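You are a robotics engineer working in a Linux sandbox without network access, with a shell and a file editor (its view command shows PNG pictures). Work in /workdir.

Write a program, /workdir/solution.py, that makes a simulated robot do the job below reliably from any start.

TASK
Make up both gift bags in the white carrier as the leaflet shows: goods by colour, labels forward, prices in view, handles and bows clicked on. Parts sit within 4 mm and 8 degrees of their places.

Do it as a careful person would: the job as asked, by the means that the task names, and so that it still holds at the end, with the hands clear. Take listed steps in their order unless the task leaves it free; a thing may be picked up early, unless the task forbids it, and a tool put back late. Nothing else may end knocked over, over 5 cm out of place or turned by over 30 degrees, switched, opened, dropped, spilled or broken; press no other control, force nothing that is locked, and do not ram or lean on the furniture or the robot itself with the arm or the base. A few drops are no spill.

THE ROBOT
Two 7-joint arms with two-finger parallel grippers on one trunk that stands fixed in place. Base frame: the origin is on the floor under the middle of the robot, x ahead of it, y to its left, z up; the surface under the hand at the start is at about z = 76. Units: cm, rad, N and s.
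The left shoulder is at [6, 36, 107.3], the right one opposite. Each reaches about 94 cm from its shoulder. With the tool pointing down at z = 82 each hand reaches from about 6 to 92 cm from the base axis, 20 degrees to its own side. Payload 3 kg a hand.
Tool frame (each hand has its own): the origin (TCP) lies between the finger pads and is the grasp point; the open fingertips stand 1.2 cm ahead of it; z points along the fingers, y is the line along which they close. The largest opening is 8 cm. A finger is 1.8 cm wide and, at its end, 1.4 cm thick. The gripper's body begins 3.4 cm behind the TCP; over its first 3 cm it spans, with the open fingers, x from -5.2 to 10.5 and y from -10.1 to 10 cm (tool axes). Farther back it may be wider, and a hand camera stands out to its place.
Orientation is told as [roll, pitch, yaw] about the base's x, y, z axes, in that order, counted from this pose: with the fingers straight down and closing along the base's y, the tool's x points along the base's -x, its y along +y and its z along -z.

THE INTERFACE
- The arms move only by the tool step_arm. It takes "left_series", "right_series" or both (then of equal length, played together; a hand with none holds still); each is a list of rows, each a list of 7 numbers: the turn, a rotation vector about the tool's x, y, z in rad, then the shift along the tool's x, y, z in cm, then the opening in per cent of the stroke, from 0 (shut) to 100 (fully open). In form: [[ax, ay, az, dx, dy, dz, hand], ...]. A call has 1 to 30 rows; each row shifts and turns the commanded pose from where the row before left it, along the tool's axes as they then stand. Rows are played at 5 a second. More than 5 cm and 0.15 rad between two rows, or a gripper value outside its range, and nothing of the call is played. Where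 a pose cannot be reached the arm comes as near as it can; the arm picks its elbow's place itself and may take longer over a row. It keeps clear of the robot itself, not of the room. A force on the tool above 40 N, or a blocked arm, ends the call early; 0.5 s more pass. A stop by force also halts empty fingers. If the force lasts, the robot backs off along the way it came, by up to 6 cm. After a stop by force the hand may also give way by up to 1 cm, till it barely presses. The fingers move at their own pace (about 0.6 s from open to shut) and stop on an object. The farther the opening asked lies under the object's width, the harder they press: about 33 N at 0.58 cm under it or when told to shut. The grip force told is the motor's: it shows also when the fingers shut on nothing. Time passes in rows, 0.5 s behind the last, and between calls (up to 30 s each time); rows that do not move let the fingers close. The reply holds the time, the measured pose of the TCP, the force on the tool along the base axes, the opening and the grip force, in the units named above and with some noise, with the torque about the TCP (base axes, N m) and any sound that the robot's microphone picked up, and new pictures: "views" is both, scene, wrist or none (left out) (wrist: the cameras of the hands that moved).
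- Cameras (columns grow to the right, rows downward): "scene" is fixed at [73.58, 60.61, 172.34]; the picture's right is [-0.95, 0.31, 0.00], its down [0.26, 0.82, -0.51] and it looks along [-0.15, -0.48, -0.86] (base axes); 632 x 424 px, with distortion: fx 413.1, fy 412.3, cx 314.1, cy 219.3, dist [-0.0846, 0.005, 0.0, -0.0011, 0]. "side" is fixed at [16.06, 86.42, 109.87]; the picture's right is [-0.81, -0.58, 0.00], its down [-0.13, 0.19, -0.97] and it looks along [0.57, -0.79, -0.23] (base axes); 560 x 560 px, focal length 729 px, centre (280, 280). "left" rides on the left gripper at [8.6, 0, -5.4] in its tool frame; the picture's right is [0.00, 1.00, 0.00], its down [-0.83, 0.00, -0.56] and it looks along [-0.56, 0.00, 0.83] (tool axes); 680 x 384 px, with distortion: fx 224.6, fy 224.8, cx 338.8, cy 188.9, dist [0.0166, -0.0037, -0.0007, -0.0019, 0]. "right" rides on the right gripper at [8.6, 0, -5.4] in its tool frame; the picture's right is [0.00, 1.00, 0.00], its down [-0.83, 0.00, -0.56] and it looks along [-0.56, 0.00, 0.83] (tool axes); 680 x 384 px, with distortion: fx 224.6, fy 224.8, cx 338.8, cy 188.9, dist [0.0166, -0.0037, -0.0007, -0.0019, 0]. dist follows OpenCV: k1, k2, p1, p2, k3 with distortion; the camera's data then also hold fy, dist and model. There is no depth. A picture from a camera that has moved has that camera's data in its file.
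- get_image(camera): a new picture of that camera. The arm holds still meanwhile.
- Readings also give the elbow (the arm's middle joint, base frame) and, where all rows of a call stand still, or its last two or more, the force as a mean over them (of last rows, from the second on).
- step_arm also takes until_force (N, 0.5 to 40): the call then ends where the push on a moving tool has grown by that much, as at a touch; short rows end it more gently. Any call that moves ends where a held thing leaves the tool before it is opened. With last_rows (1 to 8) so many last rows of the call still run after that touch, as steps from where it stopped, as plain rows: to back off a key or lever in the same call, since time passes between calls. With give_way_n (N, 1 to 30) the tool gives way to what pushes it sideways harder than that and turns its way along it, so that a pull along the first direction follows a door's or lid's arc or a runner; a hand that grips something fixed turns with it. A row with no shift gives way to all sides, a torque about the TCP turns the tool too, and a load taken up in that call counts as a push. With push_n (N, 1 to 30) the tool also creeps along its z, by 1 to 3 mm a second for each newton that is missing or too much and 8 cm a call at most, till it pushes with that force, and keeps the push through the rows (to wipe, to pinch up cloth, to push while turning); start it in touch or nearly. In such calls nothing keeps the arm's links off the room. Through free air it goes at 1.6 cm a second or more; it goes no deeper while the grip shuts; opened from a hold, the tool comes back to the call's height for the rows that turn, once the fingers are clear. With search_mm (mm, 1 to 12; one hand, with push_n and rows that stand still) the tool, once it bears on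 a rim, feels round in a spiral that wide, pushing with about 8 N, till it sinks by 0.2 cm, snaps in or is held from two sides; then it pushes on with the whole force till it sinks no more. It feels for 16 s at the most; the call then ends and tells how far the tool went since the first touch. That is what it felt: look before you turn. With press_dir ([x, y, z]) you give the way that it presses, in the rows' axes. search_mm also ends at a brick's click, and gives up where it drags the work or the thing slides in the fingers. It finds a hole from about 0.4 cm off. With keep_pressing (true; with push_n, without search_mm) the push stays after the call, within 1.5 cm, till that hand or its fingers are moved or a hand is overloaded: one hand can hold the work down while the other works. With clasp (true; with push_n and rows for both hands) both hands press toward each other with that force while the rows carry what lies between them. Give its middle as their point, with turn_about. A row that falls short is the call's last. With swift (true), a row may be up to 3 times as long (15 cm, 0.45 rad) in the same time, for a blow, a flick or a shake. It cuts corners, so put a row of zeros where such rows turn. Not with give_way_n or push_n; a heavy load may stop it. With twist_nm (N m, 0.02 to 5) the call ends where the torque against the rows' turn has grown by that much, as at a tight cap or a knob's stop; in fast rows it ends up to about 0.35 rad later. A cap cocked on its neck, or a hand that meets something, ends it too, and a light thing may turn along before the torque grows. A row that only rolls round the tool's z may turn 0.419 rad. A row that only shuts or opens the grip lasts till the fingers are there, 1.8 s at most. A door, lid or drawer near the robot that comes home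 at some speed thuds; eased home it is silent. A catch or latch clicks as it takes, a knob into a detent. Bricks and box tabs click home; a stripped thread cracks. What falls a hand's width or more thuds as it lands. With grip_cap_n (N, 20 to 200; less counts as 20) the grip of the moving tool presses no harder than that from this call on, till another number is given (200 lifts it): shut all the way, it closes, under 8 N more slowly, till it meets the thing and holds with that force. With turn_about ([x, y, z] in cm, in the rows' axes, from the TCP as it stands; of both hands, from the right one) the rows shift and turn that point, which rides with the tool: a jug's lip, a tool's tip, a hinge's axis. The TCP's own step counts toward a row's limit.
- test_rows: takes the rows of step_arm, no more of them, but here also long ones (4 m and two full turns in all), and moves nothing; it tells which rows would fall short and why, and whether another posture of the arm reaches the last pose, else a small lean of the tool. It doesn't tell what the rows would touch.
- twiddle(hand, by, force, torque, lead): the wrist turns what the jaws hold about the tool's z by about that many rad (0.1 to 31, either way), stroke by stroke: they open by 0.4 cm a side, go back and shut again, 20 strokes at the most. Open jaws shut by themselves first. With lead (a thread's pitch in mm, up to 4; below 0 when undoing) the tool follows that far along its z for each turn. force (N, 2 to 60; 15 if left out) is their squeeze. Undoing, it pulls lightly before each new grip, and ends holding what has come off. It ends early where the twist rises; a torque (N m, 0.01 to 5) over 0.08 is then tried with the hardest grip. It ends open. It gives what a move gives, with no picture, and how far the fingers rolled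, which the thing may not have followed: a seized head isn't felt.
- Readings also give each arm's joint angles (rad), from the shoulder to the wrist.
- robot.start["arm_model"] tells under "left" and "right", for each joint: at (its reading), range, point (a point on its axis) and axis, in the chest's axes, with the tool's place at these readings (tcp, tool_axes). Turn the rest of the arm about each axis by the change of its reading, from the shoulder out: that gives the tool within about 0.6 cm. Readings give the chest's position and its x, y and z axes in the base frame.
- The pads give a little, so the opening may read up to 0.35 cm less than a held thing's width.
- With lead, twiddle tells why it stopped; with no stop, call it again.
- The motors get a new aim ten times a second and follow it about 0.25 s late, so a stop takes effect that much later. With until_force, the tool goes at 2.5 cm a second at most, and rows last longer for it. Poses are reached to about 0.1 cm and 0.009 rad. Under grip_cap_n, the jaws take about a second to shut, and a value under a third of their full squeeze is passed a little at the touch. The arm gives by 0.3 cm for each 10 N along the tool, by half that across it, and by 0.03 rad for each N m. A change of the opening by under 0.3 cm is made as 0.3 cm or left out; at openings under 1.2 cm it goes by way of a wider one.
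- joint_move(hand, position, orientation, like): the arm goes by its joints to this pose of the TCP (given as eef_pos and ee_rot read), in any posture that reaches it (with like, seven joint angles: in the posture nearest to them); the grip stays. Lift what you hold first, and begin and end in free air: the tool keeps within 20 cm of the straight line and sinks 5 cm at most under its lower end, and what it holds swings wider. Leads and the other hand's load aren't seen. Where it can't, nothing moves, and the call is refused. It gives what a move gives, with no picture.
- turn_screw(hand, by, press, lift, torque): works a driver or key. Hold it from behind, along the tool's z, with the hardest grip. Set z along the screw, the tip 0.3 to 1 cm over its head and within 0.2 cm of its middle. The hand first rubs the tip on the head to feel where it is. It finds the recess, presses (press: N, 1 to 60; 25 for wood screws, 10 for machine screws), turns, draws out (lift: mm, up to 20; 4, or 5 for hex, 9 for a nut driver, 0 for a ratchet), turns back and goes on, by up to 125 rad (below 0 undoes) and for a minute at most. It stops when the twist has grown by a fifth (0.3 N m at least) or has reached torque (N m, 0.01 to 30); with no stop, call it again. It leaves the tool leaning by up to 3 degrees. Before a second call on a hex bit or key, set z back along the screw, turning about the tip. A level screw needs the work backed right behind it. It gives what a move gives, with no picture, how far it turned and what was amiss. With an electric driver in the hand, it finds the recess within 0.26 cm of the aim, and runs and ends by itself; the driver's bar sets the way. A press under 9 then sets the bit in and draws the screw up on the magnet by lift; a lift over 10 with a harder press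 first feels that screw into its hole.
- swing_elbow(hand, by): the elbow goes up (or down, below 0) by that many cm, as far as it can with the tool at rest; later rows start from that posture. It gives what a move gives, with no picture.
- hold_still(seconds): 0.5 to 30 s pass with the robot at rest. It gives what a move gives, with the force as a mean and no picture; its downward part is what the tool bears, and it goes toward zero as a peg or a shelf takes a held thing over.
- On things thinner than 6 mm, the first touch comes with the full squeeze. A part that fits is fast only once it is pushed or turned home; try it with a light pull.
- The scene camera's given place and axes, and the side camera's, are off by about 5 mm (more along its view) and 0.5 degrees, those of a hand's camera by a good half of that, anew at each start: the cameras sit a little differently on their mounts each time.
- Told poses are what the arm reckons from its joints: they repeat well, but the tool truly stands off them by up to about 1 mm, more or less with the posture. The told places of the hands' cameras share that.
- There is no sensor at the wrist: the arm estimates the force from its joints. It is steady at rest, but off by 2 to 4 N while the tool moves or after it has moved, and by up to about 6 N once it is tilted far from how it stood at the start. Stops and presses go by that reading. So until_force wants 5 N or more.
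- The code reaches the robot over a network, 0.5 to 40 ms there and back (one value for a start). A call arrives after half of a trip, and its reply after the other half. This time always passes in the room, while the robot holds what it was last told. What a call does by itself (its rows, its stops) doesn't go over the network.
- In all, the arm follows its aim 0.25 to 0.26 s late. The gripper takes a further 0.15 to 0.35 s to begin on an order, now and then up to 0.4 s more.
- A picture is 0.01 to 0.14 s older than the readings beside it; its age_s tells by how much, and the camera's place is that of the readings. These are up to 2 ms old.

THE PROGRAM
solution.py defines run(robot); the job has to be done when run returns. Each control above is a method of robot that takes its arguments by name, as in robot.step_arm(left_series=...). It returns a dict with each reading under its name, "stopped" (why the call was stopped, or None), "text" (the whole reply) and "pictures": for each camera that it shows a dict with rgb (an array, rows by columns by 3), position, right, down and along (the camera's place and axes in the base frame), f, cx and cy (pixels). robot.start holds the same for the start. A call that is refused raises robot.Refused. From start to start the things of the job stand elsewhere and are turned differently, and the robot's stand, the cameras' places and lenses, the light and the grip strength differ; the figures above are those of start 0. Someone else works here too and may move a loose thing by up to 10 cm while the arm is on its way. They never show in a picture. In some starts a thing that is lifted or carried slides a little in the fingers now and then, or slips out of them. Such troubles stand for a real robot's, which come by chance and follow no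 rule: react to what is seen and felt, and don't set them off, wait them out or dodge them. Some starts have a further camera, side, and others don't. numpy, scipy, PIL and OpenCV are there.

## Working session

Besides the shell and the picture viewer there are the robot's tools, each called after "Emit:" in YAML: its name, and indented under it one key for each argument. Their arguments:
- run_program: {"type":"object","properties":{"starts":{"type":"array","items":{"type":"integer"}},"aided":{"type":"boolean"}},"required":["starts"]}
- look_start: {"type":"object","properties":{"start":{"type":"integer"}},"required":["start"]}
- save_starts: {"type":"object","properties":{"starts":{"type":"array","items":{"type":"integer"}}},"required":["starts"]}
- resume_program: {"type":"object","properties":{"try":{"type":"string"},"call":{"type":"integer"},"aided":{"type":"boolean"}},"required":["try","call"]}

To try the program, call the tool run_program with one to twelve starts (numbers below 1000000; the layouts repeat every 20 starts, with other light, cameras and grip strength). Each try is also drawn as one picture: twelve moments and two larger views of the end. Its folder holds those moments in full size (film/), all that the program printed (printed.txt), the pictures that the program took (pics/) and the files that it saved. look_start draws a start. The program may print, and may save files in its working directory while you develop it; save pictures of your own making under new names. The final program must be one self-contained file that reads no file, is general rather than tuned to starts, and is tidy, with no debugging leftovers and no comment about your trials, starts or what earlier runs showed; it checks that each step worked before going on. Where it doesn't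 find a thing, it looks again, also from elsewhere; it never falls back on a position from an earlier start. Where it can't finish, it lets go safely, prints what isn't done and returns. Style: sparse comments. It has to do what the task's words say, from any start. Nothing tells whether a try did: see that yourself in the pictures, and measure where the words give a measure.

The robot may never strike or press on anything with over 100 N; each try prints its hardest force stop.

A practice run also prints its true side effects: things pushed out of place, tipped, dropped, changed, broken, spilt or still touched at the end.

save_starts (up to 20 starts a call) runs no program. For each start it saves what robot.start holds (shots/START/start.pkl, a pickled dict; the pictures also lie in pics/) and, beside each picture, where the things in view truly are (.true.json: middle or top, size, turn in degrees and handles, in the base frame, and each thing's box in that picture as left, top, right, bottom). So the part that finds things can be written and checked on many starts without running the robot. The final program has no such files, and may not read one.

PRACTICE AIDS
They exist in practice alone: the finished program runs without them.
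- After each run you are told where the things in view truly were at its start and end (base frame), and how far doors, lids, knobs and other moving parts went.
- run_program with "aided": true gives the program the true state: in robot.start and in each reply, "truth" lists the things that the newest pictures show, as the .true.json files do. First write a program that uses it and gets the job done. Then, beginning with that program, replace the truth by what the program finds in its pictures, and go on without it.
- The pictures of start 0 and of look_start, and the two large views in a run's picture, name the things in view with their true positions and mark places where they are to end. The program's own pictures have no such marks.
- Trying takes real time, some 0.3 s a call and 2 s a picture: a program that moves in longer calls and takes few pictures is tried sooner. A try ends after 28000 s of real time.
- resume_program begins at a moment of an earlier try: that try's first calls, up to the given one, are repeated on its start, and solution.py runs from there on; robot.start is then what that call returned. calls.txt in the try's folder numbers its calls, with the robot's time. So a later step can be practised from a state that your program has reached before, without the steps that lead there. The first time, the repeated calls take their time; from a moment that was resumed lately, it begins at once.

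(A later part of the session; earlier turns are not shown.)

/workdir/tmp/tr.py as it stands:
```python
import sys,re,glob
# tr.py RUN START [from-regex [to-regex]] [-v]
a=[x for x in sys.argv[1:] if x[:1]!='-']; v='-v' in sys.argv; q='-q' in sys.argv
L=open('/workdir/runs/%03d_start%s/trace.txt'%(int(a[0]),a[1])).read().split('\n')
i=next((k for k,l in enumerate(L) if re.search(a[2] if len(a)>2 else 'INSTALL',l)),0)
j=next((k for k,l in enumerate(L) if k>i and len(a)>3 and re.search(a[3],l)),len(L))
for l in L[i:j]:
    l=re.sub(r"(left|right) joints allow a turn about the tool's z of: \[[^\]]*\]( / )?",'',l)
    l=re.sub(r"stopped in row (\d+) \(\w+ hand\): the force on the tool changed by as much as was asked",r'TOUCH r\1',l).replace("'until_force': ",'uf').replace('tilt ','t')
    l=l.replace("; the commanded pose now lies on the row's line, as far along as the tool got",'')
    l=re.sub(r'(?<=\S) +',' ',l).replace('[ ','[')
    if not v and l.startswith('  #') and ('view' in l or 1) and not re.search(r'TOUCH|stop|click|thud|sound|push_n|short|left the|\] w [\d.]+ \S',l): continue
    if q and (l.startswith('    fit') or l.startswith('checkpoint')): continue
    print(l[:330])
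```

```bash
cd /workdir && cat src/x_dev.py; python tmp/tr.py 19 91 'INSTALL' 'INSTALL.*tote' | head -70
```

```text
# ================================================================ development only
import pickle, time, sys, traceback, os, re
np.set_printoptions(precision=2, suppress=True, linewidth=220)
NAMES = {'gift tote': 'tote', 'rose pouf': 'pouf', 'shower gel': 'gel', 'body mist': 'mist', 'tote handle': 'handle', 'clip bow': 'bow', 'price flag': 'flag', 'bag carrier': 'carrier'}
def p6(T): return np.r_[T[:3, 3], Rotation.from_matrix(T[:3, :3]).as_euler('xyz', degrees=True)]
def s6(T): x = p6(T); return '[%.2f %.2f %.2f|%.1f %.1f %.1f]' % tuple(x)
def from_truth(ts):
    out = []
    for t in ts:
        k = [v for n, v in NAMES.items() if n in t['name']]
        if not k: continue
        k = k[0]; c = {'purple': 'purple', 'violet': 'purple', 'orange': 'orange', 'citrus': 'orange'}.get(t['name'].split()[0])
        out.append(Thing(k, c, upright(*t['centre'], t['yaw']) @ turn(EX, t['tilt'] if k != 'flag' else -t['tilt']) @ shift(0, 0, -t['size'][2] / 2))); out[-1].t = t
    return out
LOG, TAG, TRACE, CALLS, TRUTH, T0 = [], [''], [], [0], [None], time.time()
def note(*a): TRACE.append(' '.join(str(x) for x in a))
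class Proxy:
    def __init__(s, r): s.r = r; s.start = r.start; s.Refused = r.Refused
    def __getattr__(s, n):
        def call(**k):
            CALLS[0] += 1; rep = getattr(s.r, n)(**k)
            if n == 'get_image': TRUTH[0] = rep.get('truth'); return rep
            h = 'left' if 'left_series' in k or k.get('hand') == 'left' else 'right'
            extra = [l for l in rep['text'].split('\n') if not re.match(r'(time|left_|right_|chest|truth|(left|right) joints allow)', l) and l.strip()]
            opts = {a: (np.round(b, 2).tolist() if a == 'press_dir' else b) for a, b in k.items() if 'series' not in a and a not in ('position', 'orientation', 'like')}
            note('  #%d %.1f %s %s' % (CALLS[0], rep['time'], h[0], n if n != 'step_arm' else len(k[h + '_series'])), opts or '', np.round(rep[h + '_eef_pos'], 2), 'F', np.round(rep[h + '_ft_force'], 1), 'w', rep[h + '_grip_width'], ' / '.join(extra)[:260])
            return rep
        return call
def versus(t):
    c = [u for u in from_truth(TRUTH[0] or []) if u.name == t.name]
    if not c or t.pose is None: return ''
    mid = apply(t.pose, (0, 0, c[0].t['size'][2] / 2)); u = min(c, key=lambda u: np.linalg.norm(u.t['centre'] - mid))
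    return 'err %s yaw %.1f tilt %.1f/%s' % (mid - u.t['centre'], (heading(t.pose[:3, 0]) - u.t['yaw'] + 180) % 360 - 180, np.degrees(np.arccos(min(1, t.pose[2, 2]))), u.t['tilt'])
def _shoot(self, arm):
    r = self.robot.get_image(camera=arm.name); pic = r['pictures'][arm.name]
    v = View(pic, arm.lens, arm.bodies()[:1] + arm.other.bodies()); v.id = len(LOG)
    LOG.append(dict(tag=TAG[0], hand=arm.name, pic={k: x for k, x in pic.items() if k != 'rgb'}, png=cv2.imencode('.jpg', pic['rgb'], [1, 97, cv2.IMWRITE_JPEG_SAMPLING_FACTOR, cv2.IMWRITE_JPEG_SAMPLING_FACTOR_444])[1], lens=arm.lens, truth=r.get('truth'), time=self.reply['time'],
                    poses={a.name: a.pose for a in self.arms}, widths={a.name: a.width for a in self.arms}, joints={a.name: a.joints for a in self.arms}, things=[(t.kind, t.colour, t.pose) for t in self.known()]))
    note('  #%d view %d %s' % (CALLS[0], v.id, arm.name[0])); return v
Rig.shoot = _shoot
_fit = fit
SCORES = {}
def fit(beliefs, views, *a):
    r = _fit(beliefs, views, *a)
    for b in beliefs: SCORES.setdefault(b.thing, []).append(b)
    return r
_measure, _find = measure, find
def measure(things, views, others, spreads=None):
    SCORES.clear(); old = [t.pose for t in things]; r = _measure(things, views, others, spreads)
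    for t, T in zip(things, old):
        m = frame(t.shape.middle); S = SCORES[t]
        note('    fit', [getattr(v, 'id', -1) for v in views], t.name, 's' + '/'.join('%.2f' % b.score for b in S[:2] + S[2:][-2:]), 'n%d' % S[-1].support, 'd', s6(inv(T @ m) @ t.pose @ m), versus(t), 'LOST' * (t in r))
    return r
def find(thing, views, others):
    SCORES.clear(); r = _find(thing, views, others)
    note('    find', thing.name, r, 's%.2f' % max([b.score for S in SCORES.values() for b in S] + [0]), s6(thing.pose) if r else '', 'unfaced' * (not thing.faced), versus(thing) if len(LOG) > 16 else '')
    return r
_sharpen = sharpen
def sharpen(bow, handle, views, others):
    SCORES.clear(); T = bow.pose; _sharpen(bow, handle, views, others)
    note('    fit clip', ['%.2f' % b.score for S in SCORES.values() for b in S], 'd', s6(inv(T) @ bow.pose), versus(bow))
_plan = plan
def plan(*a):
    t = time.time(); r = _plan(*a)
    if time.time() - t > 8: note('   plan took %.0fs' % (time.time() - t))
    return r
def wrap(name):
    f = getattr(Job, name)
    def g(self, *a, **k):
        part = [x for x in a if isinstance(x, Thing)][:1]; old = TAG[0]
        TAG[0] = (part[0].name + ' ' if part else '') + name
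        st = [x for x in a if isinstance(x, Step)]
        if name != 'lower': note(TAG[0].upper() if name == 'install' else ' ' + TAG[0], *(['%s %s c%.1f w%.1f' % (st[0].arm.name, st[0].action, st[0].cost, st[0].grasp.width), s6(st[0].grasp.frame)] if st else []))
        if name == 'install': checkpoint(self.rig, part[0].name)
        try: r = f(self, *a, **k)
        except Trouble as e: note('   !!', name, type(e).__name__, e); raise
        finally: TAG[0] = old
        if name == 'lower': note('   height %.2f' % r)
        if name == 'install': note(' = %s' % part[0].name, s6(inv(a[1].pose @ a[2]) @ part[0].pose) if part[0].pose is not None and len(a) > 1 and a[1].pose is not None else None, part[0].placed, 'real %.0fs' % (time.time() - T0))
        return r
    setattr(Job, name, g)
for _n in [n for n in vars(Job) if n in ('install', 'fetch', 'rest', 'hand_over', 'seat', 'seek', 'inspect', 'verify', 'put_down', 'lower')]: wrap(_n)
STATES = {}
def checkpoint(rig, name):
    idx = {id(t): i for i, t in enumerate(rig.things)}
    STATES[CALLS[0]] = dict(name=name, things=[(t.kind, t.colour, t.pose, t.faced, idx.get(id(t.host))) for t in rig.things], arms=[(a.aim, a.opening, a.lens.fix, a.lens.white) for a in rig.arms])
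    note('checkpoint', CALLS[0])
def restore(rig, run, call):
    S = pickle.load(open(run + '/states.pkl', 'rb'))[call]; CALLS[0] = call
    rig.things = [Thing(*t[:3]) for t in S['things']]
    for t, s in zip(rig.things, S['things']):
        t.faced = s[3]; t.lodge(None if s[4] is None else rig.things[s[4]]); t.placed = s[4] is not None
    for a, s in zip(rig.arms, S['arms']): a.aim, a.opening, a.lens.fix, a.lens.white = s
    for s in pickle.load(open(run + '/log.pkl', 'rb'))[:16]:
        h = s['hand']; o = 'left' if h == 'right' else 'right'; s['lens'] = rig.arms[h == 'right'].lens; LOG.append(s)
        rig.overview.append(View(dict(s['pic'], rgb=cv2.imdecode(s['png'], 1)), s['lens'], [(fingers(8), s['poses'][h]), (PALM, s['poses'][o])]))
    survey_table(rig)
def dump():
    pickle.dump([dict(s, lens=(s['lens'].fix, s['lens'].white)) for s in LOG], open('log.pkl', 'wb'))
    pickle.dump(STATES, open('states.pkl', 'wb')); open('trace.txt', 'w').write('\n'.join(TRACE) + '\n')
_run, RESUME = run, None
def run(robot):
    global take_stock
    try:
        if RESUME: take_stock = lambda rig: restore(rig, *RESUME)
        _run(Proxy(robot))
    except BaseException:
        note(traceback.format_exc()); print(''.join(traceback.format_exc().splitlines(True)[-3:]))
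    dump(); print('real %.0fs calls %d' % (time.time() - T0, CALLS[0]))
PURPLE MIST INSTALL
checkpoint 37
 purple mist inspect
    find purple mist True s0.73 [90.13 -13.07 78.18|90.0 0.0 178.0] unfaced err [0.06 0.13 -0.13] yaw 0.0 t90.0/90
 purple mist fetch right rest c23.0 w4.5 [0.77 1.34 7.09|-0.0 -75.0 60.0]
    fit [21] purple mist s0.57/0.67/0.71 n117 d [-0.28 -0.44 0.08|-1.0 0.9 -0.0] err [0.35 0.2 -0.57] yaw 0.9 t89.0/90 
  #52 128.8 r 7 {uf6} [89.57 -5.75 79.48] F [0.3 -1.3 0.3] w 5.89 TOUCH r6
   !! fetch Astray the purple mist could not be taken
 purple mist seek
    fit [22, 23, 24, 25, 26] purple mist s0.67/0.64 n501 d [0.30 0.53 -0.11|1.3 -0.7 -3.9] err [0.05 0.09 -0.05] yaw 0.1 t90.3/90 
 purple mist inspect
    find purple mist True s0.62 [90.07 -13.07 78.17|89.7 0.0 178.2] unfaced err [-0.03 0.13 -0.08] yaw 0.2 t89.7/90
 purple mist fetch right rest c24.2 w4.5 [0.77 1.34 7.09|-0.0 -75.0 60.0]
    fit [32] purple mist s0.58/0.71/0.72 n118 d [-0.35 -0.46 0.09|-0.8 0.8 -0.0] err [0.33 0.21 -0.54] yaw 1.0 t88.8/90 
  #80 197.7 r 6 {uf6} [89.61 -6.01 79.43] F [-1.7 0.1 3. ] w 5.89 right hand out of reach, approached as far as the arm can: row 6 (row 6: the arm is stretched; short by 0.3 cm and 0.0 rad) / TOUCH r6; the commanded pose now lies on the row's line, a
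   !! fetch Astray the purple mist could not be taken
 purple mist seek
    fit [33, 34, 35, 36, 37] purple mist s0.76/0.60 n470 d [0.25 0.51 -0.10|1.7 -0.9 2.1] err [0.08 0.1 -0.04] yaw 0.1 t90.6/90 
 purple mist inspect
    find purple mist True s0.57 [90.11 -13.06 78.23|90.2 -0.0 178.3] unfaced err [-0. 0.13 -0.11] yaw 0.3 t90.2/90
 purple mist fetch right rest c26.7 w4.5 [0.77 1.34 7.09|-0.0 -75.0 60.0]
    fit [43] purple mist s0.51/0.67/0.69 n113 d [-0.34 -0.43 0.07|-1.3 0.7 -0.0] err [0.34 0.19 -0.54] yaw 1.0 t89.0/90 
  #108 266.2 r 6 {uf6} [89.68 -5.94 79.44] F [-0.2 -0.4 2.2] w 5.89 right hand out of reach, approached as far as the arm can: row 6 (row 6: the arm is stretched; short by 0.4 cm and 0.0 rad) / TOUCH r6; the commanded pose now lies on the row's line, a
   !! fetch Astray the purple mist could not be taken
 purple mist seek
    fit [44, 45, 46, 47, 48] purple mist s0.73/0.59 n468 d [0.34 0.49 -0.08|1.4 -0.9 4.9] err [0.01 0.11 -0.06] yaw 0.2 t90.5/90 
 purple mist inspect
    find purple mist True s0.62 [90.09 -13.07 78.16|89.7 0.0 178.4] unfaced err [-0.04 0.12 -0.1 ] yaw 0.4 t89.7/90
 purple mist fetch right rest c28.3 w4.5 [0.77 1.34 7.09|-0.0 -75.0 60.0]
    fit [54] purple mist s0.55/0.71/0.75 n123 d [-0.36 -0.42 0.10|-1.2 0.9 -0.0] err [0.33 0.22 -0.52] yaw 1.2 t88.5/90 
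  #136 336.2 r 7 {uf6} [89.68 -6.04 79.44] F [-0.8 0.8 0.1] w 5.89 TOUCH r6
   !! fetch Astray the purple mist could not be taken
 purple mist seek
    fit [55, 56, 57, 58, 59] purple mist s0.77/0.63 n485 d [0.28 0.52 -0.10|1.8 -0.9 0.4] err [0.05 0.1 -0. ] yaw 0.3 t90.4/90 
 purple mist inspect
    find purple mist True s0.67 [90.08 -13.07 78.11|89.3 -0.0 178.0] unfaced err [0.01 0.13 -0.08] yaw 0.0 t89.3/90
 purple mist fetch right rest c30.4 w4.5 [0.77 1.34 7.09|-0.0 -75.0 60.0]
    fit [65] purple mist s0.57/0.72/0.74 n121 d [-0.32 -0.48 0.10|-0.9 1.2 -0.0] err [0.34 0.22 -0.56] yaw 1.3 t88.5/90 
  #164 405.0 r 7 {uf6} [89.71 -6.03 79.46] F [-0.9 1.3 0.9] w 5.89 TOUCH r6
   !! fetch Astray the purple mist could not be taken
 = purple mist None False real 740s
ORANGE TOTE INSTALL
checkpoint 166
 orange tote fetch left seat c0.6 w0.3 [0.00 -5.20 8.60|180.0 0.0 180.0]
    fit [66] orange tote s0.66/0.66 n501 d [-0.05 0.03 0.03|-0.0 0.0 -0.1] err [-0.13 -0.03 0.1 ] yaw 0.0 t0.1/0 
 orange tote seat
    fit [67, 68, 69] orange tote s0.44/0.45/0.12/0.44 n824 d [-0.02 -0.03 -0.13|-0.0 0.1 -0.1] err [-0.08 -0.02 -0.1 ] yaw 0.0 t0.4/0 
    fit [67, 68, 69] carrier s0.82/0.82/0.82 n468 d [-0.01 0.02 -0.00|-0.3 0.0 0.1] err [-0.1 0.01 -0.02] yaw 0.3 t0.2/0 
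  #186 445.4 l 10 {uf6} [65.85 -4.42 85.59] F [-1.4 -0.9 0. ] w 0.3 TOUCH r7
   height 0.03
 orange tote verify
    fit [70, 71] orange tote s0.57/0.57/0.57 n869 d [-0.00 -0.01 -0.01|-0.2 0.1 -0.1] err [-0.06 -0.02 -0.01] yaw -0.1 t0.1/0 
    fit [70, 71] carrier s0.86/0.87/0.86 n399 d [0.02 0.01 -0.01|-0.0 -0.1 -0.2] err [-0.09 -0.01 -0.04] yaw 0.1 t0.1/0 
 = orange tote [0.06 0.02 0.01|-0.1 0.2 -0.2] True real 806s
PURPLE TOTE INSTALL
checkpoint 190
 purple tote fetch left seat c0.6 w0.3 [0.00 -5.20 8.60|180.0 0.0 180.0]
    fit [72] purple tote s0.66/0.67 n511 d [-0.00 0.05 0.03|-0.0 -0.0 0.1] err [-0.12 -0.04 0.04] yaw 0.1 t0.1/0 
 purple tote seat
    fit [73, 74, 75] purple tote s0.56/0.55/0.56 n1047 d [-0.12 0.01 -0.04|0.1 -0.0 0.1] err [-0.03 0.05 -0.08] yaw -0.5 t0.2/0 
    fit [73, 74, 75] carrier s0.90/0.89/0.90 n832 d [0.00 0.05 0.02|0.3 0.1 -0.0] err [-0.05 -0.02 -0.02] yaw 0.1 t0.3/0 
  #211 487.0 l 10 {uf6} [66.55 13.02 85.57] F [-0.8 -0.3 0.7] w 0.3 TOUCH r7
   height 0.01
 purple tote verify
    fit [76, 77] purple tote s0.67/0.64/0.67 n984 d [0.05 0.00 0.01|-0.1 0.1 -0.0] err [-0.07 -0.04 -0. ] yaw 0.1 t0.2/0 
    fit [76, 77] carrier s0.93/0.94/0.93 n498 d [0.01 -0.03 -0.01|0.3 -0.0 0.0] err [-0.07 -0.03 -0.03] yaw 0.1 t0.3/0 
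 = purple tote [0.04 0.11 0.03|-0.4 0.2 0.0] True real 871s
FLAG INSTALL
checkpoint 215
 flag fetch left seat c0.8 w4.2 [0.00 0.00 8.20|180.0 0.0 -90.0]Traceback (most recent call last):
  File "/workdir/tmp/tr.py", line 14, in <module>
    print(l[:330])
    ~~~~~^^^^^^^^^
BrokenPipeError: [Errno 32] Broken pipe
```

```bash
cd /workdir && export OMP_NUM_THREADS=1 OPENBLAS_NUM_THREADS=1 && cat tmp/vw.py && python tmp/vw.py 19 91 'purple mist' 560 3 17 19 21 && python tmp/tr.py 19 91 'purple mist fetch' 'purple mist seek' -v | head -30
```

```text
exec(open('/workdir/tmp/lib.py').read())
# vw.py RUN START 'name' size cols ids...   (name '-' = whole pictures)
V=load('/workdir/runs/%03d_start%s'%(int(sys.argv[1]),sys.argv[2])); name=sys.argv[3]; ims=[]
for k in map(int,sys.argv[6:]):
    if name=='-': ims.append(cv2.resize(upr(V[k]),None,fx=float(sys.argv[4]),fy=float(sys.argv[4]),interpolation=cv2.INTER_AREA)); continue
    nxt=name.endswith('+'); t=get(V[min(len(V)-1,int(name.split('@')[1]))] if '@' in name else V[k],name.split('@')[0])
    ims.append(overlay(V[k],[(t.shape,t.pose)],3,size=int(sys.argv[4]),text=str(k)))
sheet(ims,int(sys.argv[5]))
 purple mist fetch right rest c23.0 w4.5 [0.77 1.34 7.09|-0.0 -75.0 60.0]
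  #48 123.8 r 12 [86.76 -7.39 84.56] F [-0.8 1. -0.3] w 5.89 
  #49 view 21 r
    fit [21] purple mist s0.57/0.67/0.71 n117 d [-0.28 -0.44 0.08|-1.0 0.9 -0.0] err [0.35 0.2 -0.57] yaw 0.9 t89.0/90 
  #50 125.0 r 3 [87.71 -7.15 82.7 ] F [-1.4 0.5 1. ] w 5.89 
  #51 127.0 r 7 {uf7} [89.15 -6.31 80.29] F [-1.5 0.8 1.6] w 5.89 
  #52 128.8 r 7 {uf6} [89.57 -5.75 79.48] F [0.3 -1.3 0.3] w 5.89 TOUCH r6
  #53 129.7 r 2 [89.55 -5.74 79.48] F [-0.1 -1.1 0.6] w 5.89 
  #54 131.4 r 6 [86.96 -7.48 83.97] F [0.5 0.7 -0.1] w 5.89 
   !! fetch Astray the purple mist could not be taken
```

View /workdir/tmp/o.png

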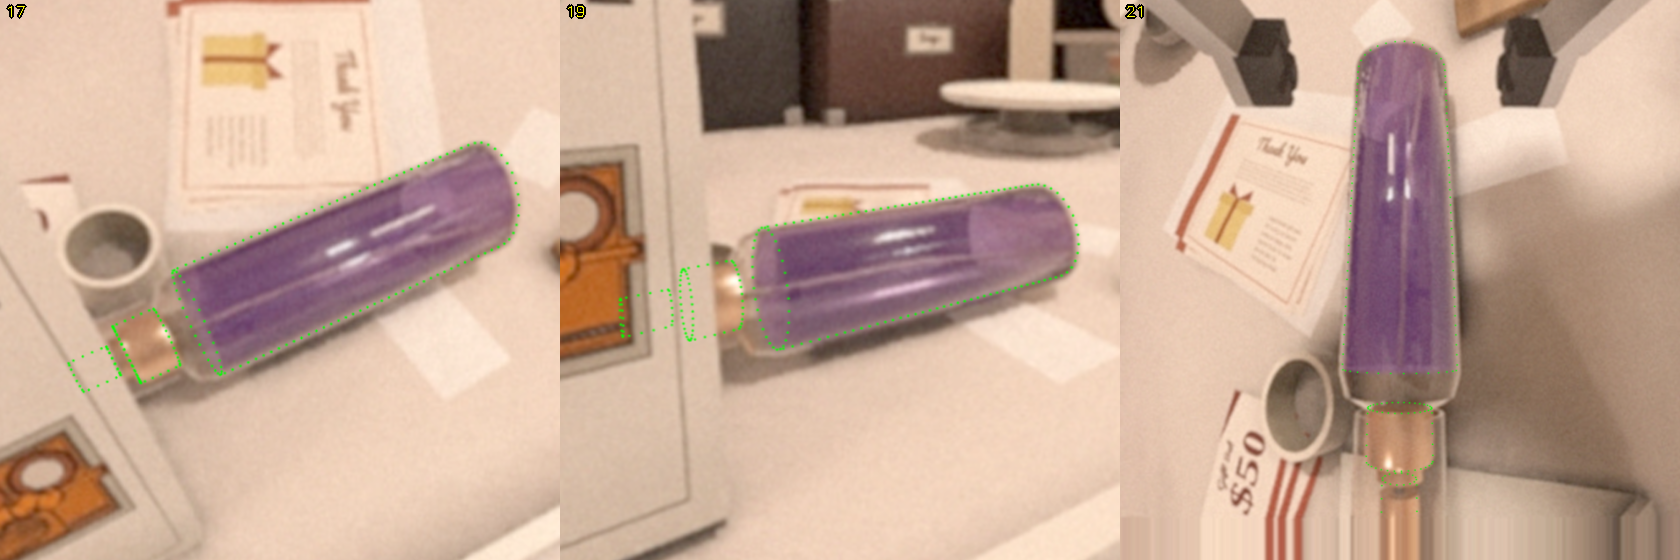

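```bash
cd /workdir && python tmp/tr.py 19 81 'find' 'INSTALL' | head -30; python tmp/tr.py 19 81 'PURPLE GEL INSTALL' 'ORANGE GEL INSTALL' | head -50
```

```text
    find leaflet True s4.22 [83.33 19.76 76.00|0.0 -0.1 -90.1] 
    find carrier True s2.47 [74.10 -1.08 76.02|0.1 -0.1 -90.0] 
    find flag True s1.59 [75.56 21.85 76.90|-2.6 -0.2 -89.5] 
    find flag True s1.34 [81.33 21.84 76.81|-1.0 -0.4 -91.4] 
    find purple tote True s0.54 [77.44 37.59 76.73|0.1 -0.0 -89.9] 
    find orange tote True s0.54 [63.65 37.56 76.79|-0.0 -0.1 -89.9] 
    find purple gel True s0.40 [84.71 -21.71 76.34|-0.9 0.3 137.7] 
    find orange gel True s0.46 [70.17 -42.75 76.83|0.4 0.6 -85.6] 
    find purple pouf True s0.88 [61.07 22.62 76.78|-0.4 -0.2 -89.1] 
    find orange pouf True s0.90 [68.83 22.65 76.69|0.3 -0.3 -89.8] 
    find purple mist False s0.30 
    find orange mist True s0.66 [59.49 -33.81 76.93|-0.4 -0.0 50.9] 
    find purple handle True s0.65 [79.87 -33.58 76.76|0.1 -0.1 -90.3] 
    find orange handle True s0.54 [85.19 -33.52 76.79|-0.3 0.2 -90.0] 
    find purple bow True s0.69 [54.23 -20.80 76.67|69.5 -2.6 77.9] 
    find orange bow True s0.65 [70.88 -24.69 79.50|102.5 7.0 -95.4] 
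    find purple mist True s0.38 [62.12 -42.98 75.94|-1.2 0.0 89.4] unfaced err [-21.88 -21.38 -0.86] yaw -173.6 t1.2/0
PURPLE GEL INSTALL
checkpoint 224
 purple gel fetch right seat c2.1 w3.6 [0.00 0.00 15.40|180.0 30.0 -15.0]
    fit [68] purple gel s0.18/0.41/0.39 n63 d [-1.36 1.44 -0.01|0.3 0.5 -16.1] err [22.82 19.14 -0.49] yaw -148.4 t0.9/0 
   !! fetch Astray the purple gel has moved
 purple gel seek
    fit [69, 70, 71, 72, 73] purple gel s0.16/0.22 n165 d [-0.00 -0.00 0.00|0.0 0.0 0.0] err [22.82 19.14 -0.49] yaw -148.4 t0.9/0 LOST
    fit [77, 76, 87, 78, 79, 74, 88, 81] leaflet s0.99/0.99 n1285 d [0.00 -0.01 -0.00|-0.1 0.0 0.0] 
    fit [87, 79, 88, 80, 71, 85, 77, 84] carrier s0.79/0.79 n4729 d [0.00 0.04 0.03|0.2 0.0 0.1] err [0.1 -0.09 0.05] yaw 0.0 t0.2/0 
    fit [71, 69, 72, 73, 70, 85, 89, 88] purple gel s0.17/0.21 n251 d [-0.00 -0.00 0.00|0.0 0.0 0.0] err [22.82 19.14 -0.49] yaw -148.4 t0.9/0 LOST
    find purple gel True s0.33 [85.07 -21.93 75.64|-0.4 3.0 161.7] unfaced err [22.82 21.05 -1.17] yaw -108.3 t3.1/0
    fit [70, 73, 83, 82, 89, 85, 69, 84] orange gel s0.51/0.52 n671 d [0.00 -0.04 -0.01|-0.2 -0.1 -1.0] err [0.08 0.04 0.02] yaw 3.4 t0.6/0 
    fit [83, 82, 89, 84, 85, 81, 74, 69] purple mist s0.35/0.35 n429 d [0.00 -0.00 0.00|0.0 0.0 0.0] err [-21.88 -21.38 -0.86] yaw -173.6 t1.2/0 LOST
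    find purple mist True s0.37 [61.37 -43.09 77.07|0.4 1.0 14.9] unfaced err [-22.26 -21.52 0.26] yaw 111.9 t1.1/0
    fit [84, 83, 89, 85, 82, 73, 87, 70] orange mist s0.63/0.63 n951 d [-0.04 -0.03 -0.01|0.1 0.2 1.1] err [0.13 -0.11 0.11] yaw 2.0 t0.4/0 
    fit [70, 73, 72, 85, 83, 71, 82, 84] purple handle s0.79/0.79 n1419 d [-0.01 0.00 -0.02|0.0 0.0 0.2] err [0.06 -0.05 -0.05] yaw -0.1 t0.1/0 
    fit [73, 70, 71, 69, 72, 85, 82, 84] orange handle s0.77/0.77 n1395 d [-0.00 0.08 -0.05|0.2 -0.0 -0.0] err [0.01 -0.04 -0.06] yaw -0.1 t0.1/0 
    fit [84, 86, 87, 85, 70, 89, 73, 88] purple bow s0.67/0.66 n710 d [0.02 0.07 -0.00|-0.9 0.3 -1.5] err [0.1 -0.02 0.06] yaw -0.4 t68.6/67 
    fit [69, 72, 70, 85, 88, 73, 71, 84] orange bow s0.61/0.60 n655 d [-0.01 -0.02 0.04|1.6 -0.6 1.8] err [0.15 -0.06 -0.07] yaw 0.6 t103.9/101 
 purple gel inspect
    find purple gel True s0.39 [55.51 -62.43 74.68|0.4 0.3 72.5] unfaced err [-6.21 -19.51 -2.12] yaw 162.5 t0.5/0
    fit [90, 91, 92, 93, 94] purple gel s0.11/0.11 n99 d [0.00 -0.00 -0.00|0.0 0.0 0.0] err [22.82 21.05 -1.17] yaw -108.3 t3.1/0 LOST
   !! inspect Astray the purple gel is not where it was
 purple gel seek
    fit [95, 96, 97, 98, 99] purple gel s0.05/0.06 n53 d [0.00 -0.00 -0.00|0.0 0.0 0.0] err [22.82 21.05 -1.17] yaw -108.3 t3.1/0 LOST
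    fit [103, 102, 113, 104, 105, 100, 114, 107] leaflet s0.99/0.99 n1289 d [-0.00 -0.00 0.00|-0.0 0.0 0.0] 
    fit [113, 105, 114, 106, 111, 103, 110, 98] carrier s0.79/0.79 n4354 d [0.00 -0.03 0.05|0.2 -0.1 -0.1] err [0.07 -0.09 0.1 ] yaw -0.1 t0.4/0 
    fit [99, 96, 95, 98, 97, 115, 111, 114] purple gel s0.05/0.05 n59 d [0.00 -0.00 -0.00|0.0 0.0 0.0] err [22.82 21.05 -1.17] yaw -108.3 t3.1/0 LOST
    find purple gel True s0.55 [61.48 -42.82 76.80|-1.5 0.3 -95.0] err [-0.11 0.02 0. ] yaw -5.0 t1.5/0
    fit [109, 108, 115, 111, 96, 97, 99, 110] orange gel s0.57/0.58 n688 d [0.00 -0.00 0.00|-0.0 -0.3 -2.1] err [0.08 0.04 0.02] yaw 1.3 t0.3/0 
    fit [109, 108, 115, 110, 111, 98, 107, 100] purple mist s0.35/0.44/0.36 n150 d [-0.00 -0.00 0.00|0.0 0.0 0.0] err [-11.76 -23.42 7.86] yaw 104.9 t1.1/90 LOST
    find purple mist True s0.73 [82.99 -19.80 79.04|90.5 -0.0 -90.2] unfaced err [-0.01 -0.06 0.05] yaw -0.2 t90.5/90
    fit [110, 109, 115, 111, 108, 113, 97, 112] orange mist s0.63/0.63 n897 d [0.05 0.02 0.00|0.0 -0.4 -1.6] err [0.15 -0.06 0.11] yaw 0.4 t0.3/0 
    fit [97, 95, 111, 96, 99, 109, 98, 108] purple handle s0.86/0.86 n1584 d [-0.02 -0.01 -0.02|-0.0 0.0 -0.0] err [0.05 -0.02 -0.07] yaw -0.1 t0.1/0 
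    fit [99, 96, 97, 95, 98, 111, 108, 110] orange handle s0.78/0.79 n1561 d [-0.04 0.01 0.01|0.1 -0.0 0.1] err [0.02 -0. -0.05] yaw -0.0 t0.1/0 
    fit [110, 112, 97, 111, 113, 115, 109, 114] purple bow s0.63/0.63 n724 d [-0.01 -0.01 -0.02|0.1 -0.2 0.8] err [0.08 -0.03 0.04] yaw -0.2 t68.7/67 
    fit [98, 97, 111, 114, 96, 99, 110, 113] orange bow s0.21/0.28 n275 d [-0.00 0.00 -0.00|0.0 0.0 0.0] err [3.85 0.84 -0.57] yaw -96.4 t103.9/81 LOST
    find orange bow True s0.62 [63.48 -21.62 78.89|82.7 25.4 0.6] err [0.1 0.01 -0.01] yaw 0.6 t83.4/81
 purple gel fetch right seat c2.1 w3.6 [0.00 0.00 15.40|180.0 -30.0 135.0]
    fit [116] purple gel s0.85/0.83 n65 d [0.10 -0.17 -0.09|-0.2 -0.0 0.1] err [-0.29 -0.06 -0.08] yaw -4.9 t1.8/0 
 purple gel seat
    fit [117, 118, 119] purple gel s0.61/0.56/0.61 n350 d [-0.08 0.00 0.09|0.0 0.5 2.2] err [-0.19 -0.17 0.04] yaw -3.1 t0.5/1 
    fit [117, 118, 119] purple tote s0.60/0.62/0.60 n708 d [-0.00 0.02 -0.05|-0.4 -0.1 0.1] err [-0.07 -0.08 0.03] yaw -0.0 t0.3/0 
  #357 747.6 r 10 {uf6} [76.65 10.23 92.86] F [-0.7 -2.2 1.3] w 3.61 TOUCH r7
   height 0.05
 purple gel verify
    fit [120, 121] purple gel s0.68/0.64/0.68 n110 d [0.07 0.07 -0.04|-0.9 -1.1 -1.9] err [-0.19 -0.23 0.04] yaw -5.8 t1.6/0 
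    fit [120, 121] purple tote s0.70/0.71/0.70 n743 d [0.01 0.06 0.02|-0.2 0.0 0.0] err [-0.01 -0.01 0.05] yaw 0.0 t0.2/0 
 = purple gel [0.32 -0.14 -0.00|-0.9 -1.2 -1.8] True real 1301s
```

```bash
cd /workdir && python tmp/tr.py 19 86 'PURPLE POUF INSTALL' 'GEL INSTALL' -v | cut -c1-260 | head -90
```

```text
PURPLE POUF INSTALL
checkpoint 163
 purple pouf fetch left seat c0.7 w3.7 [0.00 0.00 7.80|180.0 0.0 180.0]
  #164 336.1 r 19 [39.95 -44.04 112.06] F [1.6 0.7 0.6] w 8.0 
  #165 339.9 l 16 [61. 32.73 90.57] F [0. -0.8 -0.9] w 5.4 
  #166 view 45 l
    fit [45] purple pouf s0.73/0.79 n41 d [0.15 0.03 -0.02|0.0 -0.0 -0.1] err [-0.02 -0.11 -0.07] yaw 0.9 t0.4/0 
  #167 341.0 l 3 [61.16 32.62 88.99] F [-0.6 -0.4 -0.2] w 5.4 
  #168 343.0 l 7 {uf7} [61.12 32.58 86.09] F [-0.2 -0.2 -0.2] w 5.4 
  #169 344.9 l 7 {uf6} [61.14 32.62 84.46] F [-1.3 0.5 -1.2] w 5.4 
  #170 346.4 l 2 [61.13 32.62 84.45] F [-1.3 0.2 -1.2] w 3.68 
  #171 347.6 l 5 [61.12 32.6 87.62] F [-1. -0.9 -1.1] w 0.0 stopped in row 5 (left hand): the held thing left the tool; the commanded pose is now the measured one
   !! fetch Trouble stopped in row 5 (left hand): the held thing left the tool; the commanded pose is now the measured one
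  #172 348.7 l 3 [61.11 32.6 87.61] F [-0.9 -0.9 -1.7] w 0.0 
 purple pouf seek
  #173 351.2 l 9 [59.3 39.59 95.67] F [-0.8 -0.8 -0.4] w 8.0 
  #174 view 46 l
  #175 356.3 l 22 [56.25 14.54 85.38] F [-1.4 -0.6 -0.4] w 8.0 
  #176 view 47 l
  #177 363.0 l 29 [72.2 32.77 93.13] F [-0.4 -1.1 -0.9] w 8.0 
  #178 view 48 l
  #179 368.6 l 25 [51.42 38.3 93.05] F [-1.1 -0.7 -1.3] w 8.0 
  #180 view 49 l
  #181 372.6 l 16 [68.05 44.89 89.98] F [0.7 -1.9 -1.8] w 8.0 
  #182 view 50 l
    fit [46, 47, 48, 49, 50] purple pouf s0.19/0.25 n84 d [0.00 0.00 -0.00|0.0 0.0 0.0] err [0.06 -0.93 3.09] yaw 8.9 t0.4/0 LOST
  #183 377.1 l 19 [39.98 44.03 111.94] F [0.5 0.5 -1.3] w 8.0 
  #184 379.5 l 9 [51.98 46.33 102.4 ] F [-0.5 -0.6 -0.5] w 8.0 
  #185 view 51 l
  #186 381.9 l 9 [66.26 40.68 105.56] F [-0.7 -0.1 -0.5] w 8.0 
  #187 view 52 l
  #188 385.9 l 17 [47.12 26.55 99.42] F [-2.1 0.5 -1. ] w 8.0 
  #189 view 53 l
  #190 390.0 l 17 [71.14 24.98 105.83] F [-1.2 -0.6 -0.5] w 8.0 
  #191 view 54 l
  #192 393.6 l 15 [53.44 10.38 101.76] F [-0.2 -1.2 -1.1] w 8.0 
  #193 view 55 l
  #194 396.6 l 12 [68.16 8.09 103.94] F [-0.4 -0.5 -0.6] w 8.0 
  #195 view 56 l
  #196 399.4 l 11 [50.64 9.84 100.88] F [-0.2 -0.2 -1.2] w 8.0 
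  #197 view 57 l
  #198 402.0 l 10 [62.62 29.94 109.55] F [-1. 0. -0.3] w 8.0 
  #199 view 58 l
  #200 404.2 l 8 [39.99 44.05 111.91] F [-0.7 -0.6 -1.6] w 8.0 
  #201 406.6 r 9 [51.88 -46.37 102.52] F [-0.8 1.3 0.4] w 8.0 
  #202 view 59 r
  #203 409.8 r 13 [66.24 -40.79 105.53] F [0.3 1.6 -0.4] w 8.0 
  #204 view 60 r
  #205 413.8 r 17 [47.1 -26.69 99.55] F [0.2 2.5 1.3] w 8.0 
  #206 view 61 r
  #207 417.4 r 15 [71.18 -25.18 105.73] F [0.1 2. 0.3] w 8.0 
  #208 view 62 r
    fit [52, 56, 58, 49, 55, 51, 53, 50] leaflet s0.99/0.99 n970 d [0.01 0.01 -0.01|-0.1 -0.0 0.1] 
    fit [56, 55, 57, 54, 53, 50, 46, 58] carrier s0.77/0.76 n4475 d [-0.01 -0.01 -0.02|0.4 0.0 0.0] err [0.04 -0.02 0.01] yaw 0.0 t0.4/0 
    fit [61, 62, 60, 59, 58, 49, 57, 51] purple gel s0.68/0.68 n947 d [0.01 -0.06 0.00|-0.5 -0.0 0.3] err [-0.03 -0.02 -0.02] yaw 0.4 t0.8/0 
    fit [62, 60, 61, 59, 57, 58, 56, 49] orange gel s0.70/0.70 n676 d [-0.02 0.03 -0.01|0.2 0.2 0.6] err [0.03 0.04 -0.02] yaw -0.9 t0.6/0 
    fit [46, 48, 47, 49, 50, 53, 52, 54] purple pouf s0.26/0.58/0.89 n432 d [-0.93 0.01 -3.09|-0.0 -0.2 -8.1] err [0.01 -0. -0.01] yaw 0.8 t0.6/0 
    fit [62, 60, 61, 59, 57, 58, 56, 49] purple mist s0.63/0.62 n961 d [0.06 0.02 -0.02|0.1 -0.4 -0.1] err [-0.01 -0.08 0.05] yaw 0.3 t0.4/0 
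    fit [62, 61, 59, 58, 60, 49, 51, 56] orange mist s0.76/0.76 n1225 d [-0.02 0.06 -0.08|0.0 0.2 -1.0] err [0.12 0.06 0.01] yaw 1.4 t0.7/0 
    fit [62, 61, 59, 56, 57, 60, 53, 58] purple handle s0.71/0.71 n1239 d [0.01 0.03 -0.00|-0.1 0.3 0.0] err [-0.03 0.03 -0.05] yaw 0.3 t0.3/0 
    fit [61, 59, 57, 62, 53, 50, 56, 60] orange handle s0.58/0.58 n836 d [0.02 0.06 -0.01|0.0 0.1 -0.1] err [-0.04 0.05 -0.07] yaw 0.3 t0.5/0 
    fit [61, 56, 57, 62, 53, 59, 58, 49] purple bow s0.66/0.66 n859 d [-0.03 -0.00 -0.03|-0.3 -1.3 -0.7] err [0.12 0.03 0.05] yaw -0.7 t83.6/83 
    fit [62, 56, 61, 57, 59, 60, 53, 58] orange bow s0.64/0.63 n493 d [0.02 0.03 0.05|1.3 0.5 0.6] err [0.01 -0.09 0.03] yaw 0.7 t5.5/0 
 purple pouf fetch left seat c0.7 w3.7 [0.00 0.00 7.80|180.0 0.0 180.0]
  #209 426.6 r 12 [39.89 -44.11 112.03] F [0.8 1.7 0.5] w 8.0 
  #210 430.5 l 17 [61.07 33.62 90.61] F [-1.2 0.4 -1.3] w 5.4 
  #211 view 63 l
    fit [63] purple pouf s0.85/0.84 n43 d [0.10 0.02 -0.04|0.1 -0.1 -0.2] err [0.02 -0.11 -0.05] yaw 0.7 t0.6/0 
  #212 431.7 l 3 [60.99 33.44 89.04] F [-0.7 -0.3 -1.8] w 5.4 
  #213 433.7 l 7 {uf7} [61.03 33.42 86.02] F [-0.9 -1.1 -0.2] w 5.4 
  #214 435.4 l 6 {uf6} [61.11 33.35 84.55] F [-1. 0.6 -0.3] w 5.4 
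  #215 437.2 l 2 [61.12 33.36 84.55] F [-1. 0.5 -0.5] w 3.61 
  #216 438.8 l 5 [61.04 33.4 88.05] F [-0.2 0.6 -2.6] w 2.63 stopped in row 5 (left hand): the held thing left the tool; the commanded pose is now the measured one
   !! fetch Trouble stopped in row 5 (left hand): the held thing left the tool; the commanded pose is now the measured one
  #217 439.9 l 3 [61.04 33.38 88.06] F [-0.1 0.6 -2.1] w 0.0 
 purple pouf seek
  #218 441.7 l 6 [60.98 40.65 95.67] F [0.1 -0.5 0.7] w 7.96 
  #219 view 64 l
  #220 446.9 l 22 [56.14 15.3 85.34] F [-1. 0. -0.3] w 7.96 
  #221 view 65 l
  #222 453.5 l 29 [72.1 33.6 93.11] F [-0.6 -1. -0.4] w 7.96 
  #223 view 66 l
  #224 459.9 l 29 [51.37 39.18 93.09] F [0. -0.8 -0.8] w 7.96 
  #225 view 67 l
  #226 463.6 l 15 [65.09 49.04 86.26] F [-0.4 -1.6 -2.1] w 7.96 
  #227 view 68 l
    fit [64, 65, 66, 67, 68] purple pouf s0.21/0.21 n72 d [-0.00 0.00 -0.00|0.0 0.0 0.0] err [-0.57 1.21 5.06] yaw 50.7 t0.6/71 LOST
  #228 468.0 l 18 [40.02 44.02 111.83] F [0.1 -1.4 -0.9] w 7.96 
  #229 470.4 l 9 [52.05 46.29 102.35] F [-1.1 -0.7 -1.9] w 7.96 
  #230 view 69 l
```

```bash
cd /workdir && grep -H -B3 "left the tool" runs/01[789]_*/trace.txt | grep -v '!!' | sed 's/; the commanded.*//' | sed 's/runs\///; s/trace.txt//' | cut -c1-200 | tr -s ' '
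```

```text
018_start65/- #454 1000.6 r 2 [ 65.28 -26.56 78.53] F [ 0.7 -0.9 0.8] w 3.61 
018_start65/- #455 1002.1 r 5 [ 65.26 -26.56 81.39] F [-1.2 -0.6 -2.7] w 3.59 
018_start65/- orange bow rest
018_start65/: #456 1006.5 r 30 [ 61.02 -28.79 93. ] F [-0.8 -0.2 0.3] w 0.0 stopped in row 11 (right hand): the held thing left the tool
--
018_start79/- #456 1001.9 l 3 [ 54.91 -10.21 83.42] F [-0.9 1.3 2.4] w 8.01 
018_start79/- #457 1004.0 l 8 {'until_force': 7} [ 55.54 -10.79 80.54] F [-0.4 1.5 1.6] w 8.01 
018_start79/- #458 1006.0 l 7 {'until_force': 6} [ 55.97 -11.13 79.13] F [-0.7 1.2 2.3] w 8.01 
018_start79/: #459 1007.3 l 2 [ 55.97 -11.14 79.15] F [-0.8 1.3 2.5] w 0.65 stopped in row 2 (left hand): the held thing left the tool
--
019_start82/- #152 291.8 l 8 {'until_force': 7} [85.21 29.11 86.4 ] F [-0.5 1.4 0.4] w 6.01 
019_start82/- #153 293.7 l 7 {'until_force': 6} [85.55 29.18 84.96] F [-0.4 0.6 0.7] w 6.01 
019_start82/- #154 295.5 l 2 [85.56 29.18 84.94] F [-0.4 0.6 0.7] w 4.19 
019_start82/: #155 297.0 l 5 [85.54 29.19 87.92] F [ 0.9 2.1 -0.4] w 3.2 stopped in row 5 (left hand): the held thing left the tool
--
019_start86/- #168 343.0 l 7 {'until_force': 7} [61.12 32.58 86.09] F [-0.2 -0.2 -0.2] w 5.4 
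019_start86/- #169 344.9 l 7 {'until_force': 6} [61.14 32.62 84.46] F [-1.3 0.5 -1.2] w 5.4 
019_start86/- #170 346.4 l 2 [61.13 32.62 84.45] F [-1.3 0.2 -1.2] w 3.68 
019_start86/: #171 347.6 l 5 [61.12 32.6 87.62] F [-1. -0.9 -1.1] w 0.0 stopped in row 5 (left hand): the held thing left the tool
--
019_start86/- #213 433.7 l 7 {'until_force': 7} [61.03 33.42 86.02] F [-0.9 -1.1 -0.2] w 5.4 
019_start86/- #214 435.4 l 6 {'until_force': 6} [61.11 33.35 84.55] F [-1. 0.6 -0.3] w 5.4 
019_start86/- #215 437.2 l 2 [61.12 33.36 84.55] F [-1. 0.5 -0.5] w 3.61 
019_start86/: #216 438.8 l 5 [61.04 33.4 88.05] F [-0.2 0.6 -2.6] w 2.63 stopped in row 5 (left hand): the held thing left the tool
--
019_start98/- #185 393.4 l 2 [63.38 22.65 84.56] F [-0.4 -1.3 2.2] w 3.61 
019_start98/- #186 394.9 l 5 [63.44 22.63 88.02] F [ 0. -0.6 1.5] w 3.61 
019_start98/- purple pouf seat
019_start98/: #187 397.1 l 18 [70.59 12.12 94.09] F [ 0.2 -1.2 0.5] w 0.55 stopped in row 8 (left hand): the held thing left the tool
```

```bash
cd /workdir && python tmp/tr.py 19 98 'PURPLE POUF INSTALL' 'GEL INSTALL' | grep -v 'leaflet\|handle\|bow\|mist\|gel' | cut -c1-230 | head -50; python tmp/tr.py 19 86 'PURPLE POUF INSTALL' 'GEL INSTALL' | grep -v 'leaflet\|handle\|bow\|mist\|gel' | cut -c1-230 | tail -22
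```

```text
PURPLE POUF INSTALL
checkpoint 178
 purple pouf fetch left seat c0.7 w3.7 [0.00 0.00 7.80|180.0 0.0 180.0]
    fit [49] purple pouf s0.78/0.87/0.87 n42 d [0.23 0.06 -0.03|-0.0 -0.1 3.0] err [-0.29 -0.1 -0.06] yaw 2.9 t0.7/0 
 purple pouf seat
  #187 397.1 l 18 [70.59 12.12 94.09] F [0.2 -1.2 0.5] w 0.55 stopped in row 8 (left hand): the held thing left the tool; the commanded pose is now the measured one
   !! seat Trouble stopped in row 8 (left hand): the held thing left the tool; the commanded pose is now the measured one
 purple pouf seek
    fit [50, 51, 52, 53, 54] purple pouf s0.08/0.13 n45 d [-0.00 0.00 -0.00|0.0 0.0 0.0] err [2.77 0.49 10.47] yaw -73.3 t0.5/57 LOST
    fit [68, 67, 69, 66, 60, 65, 61, 70] carrier s0.77/0.77 n4774 d [-0.01 -0.02 -0.04|0.0 0.0 -0.1] err [-0.12 -0.07 -0.02] yaw -0.1 t0.0/0 
    fit [52, 50, 54, 51, 60, 53, 58, 68] purple pouf s0.06/0.10 n54 d [-0.00 0.00 -0.00|0.0 0.0 0.0] err [2.77 0.49 10.47] yaw -73.3 t0.5/57 LOST
    find purple pouf True s0.81 [69.75 14.90 78.04|53.7 30.6 -51.6] err [-0.1 -0.09 -0.02] yaw 2.4 t59.4/57
 purple pouf inspect
    find purple pouf False s0.34 err [-0.1 -0.09 -0.02] yaw 2.4 t59.4/57
    fit [71, 72, 73, 74, 75] purple pouf s0.73/0.70 n190 d [-0.07 -0.01 0.03|-1.0 -1.4 -0.6] err [-0.16 -0.06 0.02] yaw 0.7 t57.7/57 
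 purple pouf fetch left seat c3.9 w3.7 [-0.45 0.00 7.68|180.0 30.0 180.0]
    fit [76] purple pouf s0.64/0.61 n29 d [-0.04 -0.03 -0.04|0.1 -0.1 -0.1] err [-0.18 -0.01 0. ] yaw 0.6 t57.8/57 
  #252 539.4 l 7 {uf6} [65.61 9.51 82.76] F [-0.5 -0.6 1.3] w 5.38 TOUCH r7
   !! fetch Astray the purple pouf could not be taken
 purple pouf seek
    fit [77, 78, 79, 80, 81] purple pouf s0.78/0.78 n192 d [0.18 0.17 -0.20|0.5 2.1 0.0] err [-0.08 -0.07 0.02] yaw 1.5 t59.4/57 
 purple pouf inspect
    find purple pouf False s0.34 err [-0.08 -0.07 0.02] yaw 1.5 t59.4/57
    fit [82, 83, 84, 85, 86] purple pouf s0.71/0.70 n202 d [-0.11 0.03 0.04|0.1 1.2 2.4] err [-0.12 -0.02 0.12] yaw 4.3 t60.2/57 
 purple pouf seek
    fit [87, 88, 89, 90, 91] purple pouf s0.83/0.84 n197 d [0.04 -0.01 0.01|0.3 -0.2 -1.7] err [-0.12 -0.05 0.1 ] yaw 3.0 t60.3/57 
 purple pouf inspect
    find purple pouf False s0.34 err [-0.12 -0.05 0.1 ] yaw 3.0 t60.3/57
    fit [92, 93, 94, 95, 96] purple pouf s0.74/0.75 n201 d [-0.02 -0.01 0.08|-1.2 -1.0 -0.5] err [-0.18 -0.1 0.13] yaw 1.7 t58.7/57 
 purple pouf fetch left seat c5.3 w3.7 [-0.64 0.00 7.54|180.0 45.0 180.0]
    fit [97] purple pouf s0.57/0.39 n22 d [-0.11 0.01 -0.07|0.2 -0.1 -0.1] err [-0.2 0.02 0.16] yaw 1.5 t58.8/57 
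  #304 665.6 l 7 {uf6} [65.94 9.98 82.63] F [-0.6 -0.9 1.7] w 5.38 TOUCH r7
   !! fetch Astray the purple pouf could not be taken
 = purple pouf [-15.57 -1.43 -3.37|52.6 31.3 38.9] False real 1149s
PURPLE POUF INSTALL
checkpoint 306
 purple pouf inspect
    find purple pouf False s0.32 err [-0.7 -0.08 0.46] yaw -13.5 t58.8/65
    fit [98, 99, 100, 101, 102] purple pouf s0.59/0.64 n154 d [0.39 0.14 -0.36|0.2 9.0 1.9] err [-0.24 -0.02 0.17] yaw -3.4 t64.5/65 
 purple pouf seek
    fit [103, 104, 105, 106, 107] purple pouf s0.80/0.78 n191 d [0.12 -0.04 -0.10|0.5 2.3 3.1] err [-0.16 0. 0.04] yaw 1.0 t66.3/65 
 purple pouf inspect
    find purple pouf False s0.32 err [-0.16 0. 0.04] yaw 1.0 t66.3/65
    fit [108, 109, 110, 111, 112] purple pouf s0.69/0.69 n190 d [0.01 0.06 0.01|-0.5 -1.0 1.8] err [-0.11 -0.01 0.09] yaw 0.9 t65.3/65 
 purple pouf seek
    fit [113, 114, 115, 116, 117] purple pouf s0.81/0.80 n186 d [-0.04 -0.01 0.01|0.8 1.7 -2.1] err [-0.15 0. 0.1 ] yaw 1.5 t67.0/65 
 purple pouf inspect
    find purple pouf False s0.34 err [-0.15 0. 0.1 ] yaw 1.5 t67.0/65
    fit [118, 119, 120, 121, 122] purple pouf s0.69/0.67 n175 d [0.06 -0.03 0.01|-0.5 -1.0 1.7] err [-0.13 -0.05 0.06] yaw 1.4 t66.0/65 
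 purple pouf seek
    fit [97, 98, 99, 100, 101] purple pouf s0.77/0.71 n198 d [-0.03 -0.02 0.07|0.5 -3.7 -2.1] err [-0.06 0.09 0.08] yaw 2.2 t68.9/71 
 purple pouf seek
    fit [102, 103, 104, 105, 106] purple pouf s0.90/0.88 n231 d [0.05 -0.01 -0.01|-1.3 1.6 -0.5] err [-0.11 0.08 0.05] yaw -0.0 t71.0/71 
 purple pouf inspect
    find purple pouf False s0.41 err [-0.11 0.08 0.05] yaw -0.0 t71.0/71
    fit [107, 108, 109, 110, 111] purple pouf s0.75/0.70 n193 d [-0.06 0.03 -0.02|1.5 -1.3 -0.7] err [-0.05 0.11 0.06] yaw 1.2 t68.9/71 
 purple pouf seek
    fit [112, 113, 114, 115, 116] purple pouf s0.88/0.87 n228 d [-0.04 0.03 0.05|-1.4 1.3 -0.4] err [0. 0.09 0.09] yaw -0.6 t70.8/71 
 purple pouf inspect
    find purple pouf False s0.35 err [0. 0.09 0.09] yaw -0.6 t70.8/71
    fit [117, 118, 119, 120, 121] purple pouf s0.79/0.76 n208 d [0.05 -0.02 -0.00|1.4 -0.1 1.0] err [-0.04 0.07 0.06] yaw 0.1 t69.7/71 
 purple pouf seek
    fit [122, 123, 124, 125, 126] purple pouf s0.89/0.89 n234 d [0.03 -0.02 -0.03|-1.3 0.1 -0.5] err [-0.08 0.09 0.05] yaw -0.3 t70.8/71 
 purple pouf inspect
    find purple pouf False s0.43 err [-0.08 0.09 0.05] yaw -0.3 t70.8/71
    fit [127, 128, 129, 130, 131] purple pouf s0.77/0.75 n211 d [-0.01 -0.03 -0.05|1.3 -1.0 1.8] err [-0.1 0.14 0.05] yaw 1.9 t69.2/71 
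 purple pouf seek
    fit [132, 133, 134, 135, 136] purple pouf s0.86/0.85 n228 d [-0.04 0.07 0.07|-1.0 1.1 -1.7] err [-0.01 0.09 0.06] yaw -0.5 t70.7/71 
 purple pouf inspect
    find purple pouf False s0.35 err [-0.01 0.09 0.06] yaw -0.5 t70.7/71
    fit [137, 138, 139, 140, 141] purple pouf s0.77/0.76 n205 d [0.03 -0.03 -0.03|1.2 -0.6 0.4] err [-0.06 0.1 0.04] yaw 0.4 t69.5/71 
 = purple pouf [-16.85 -11.06 -3.08|-62.8 40.2 -57.8] False real 1341s
```

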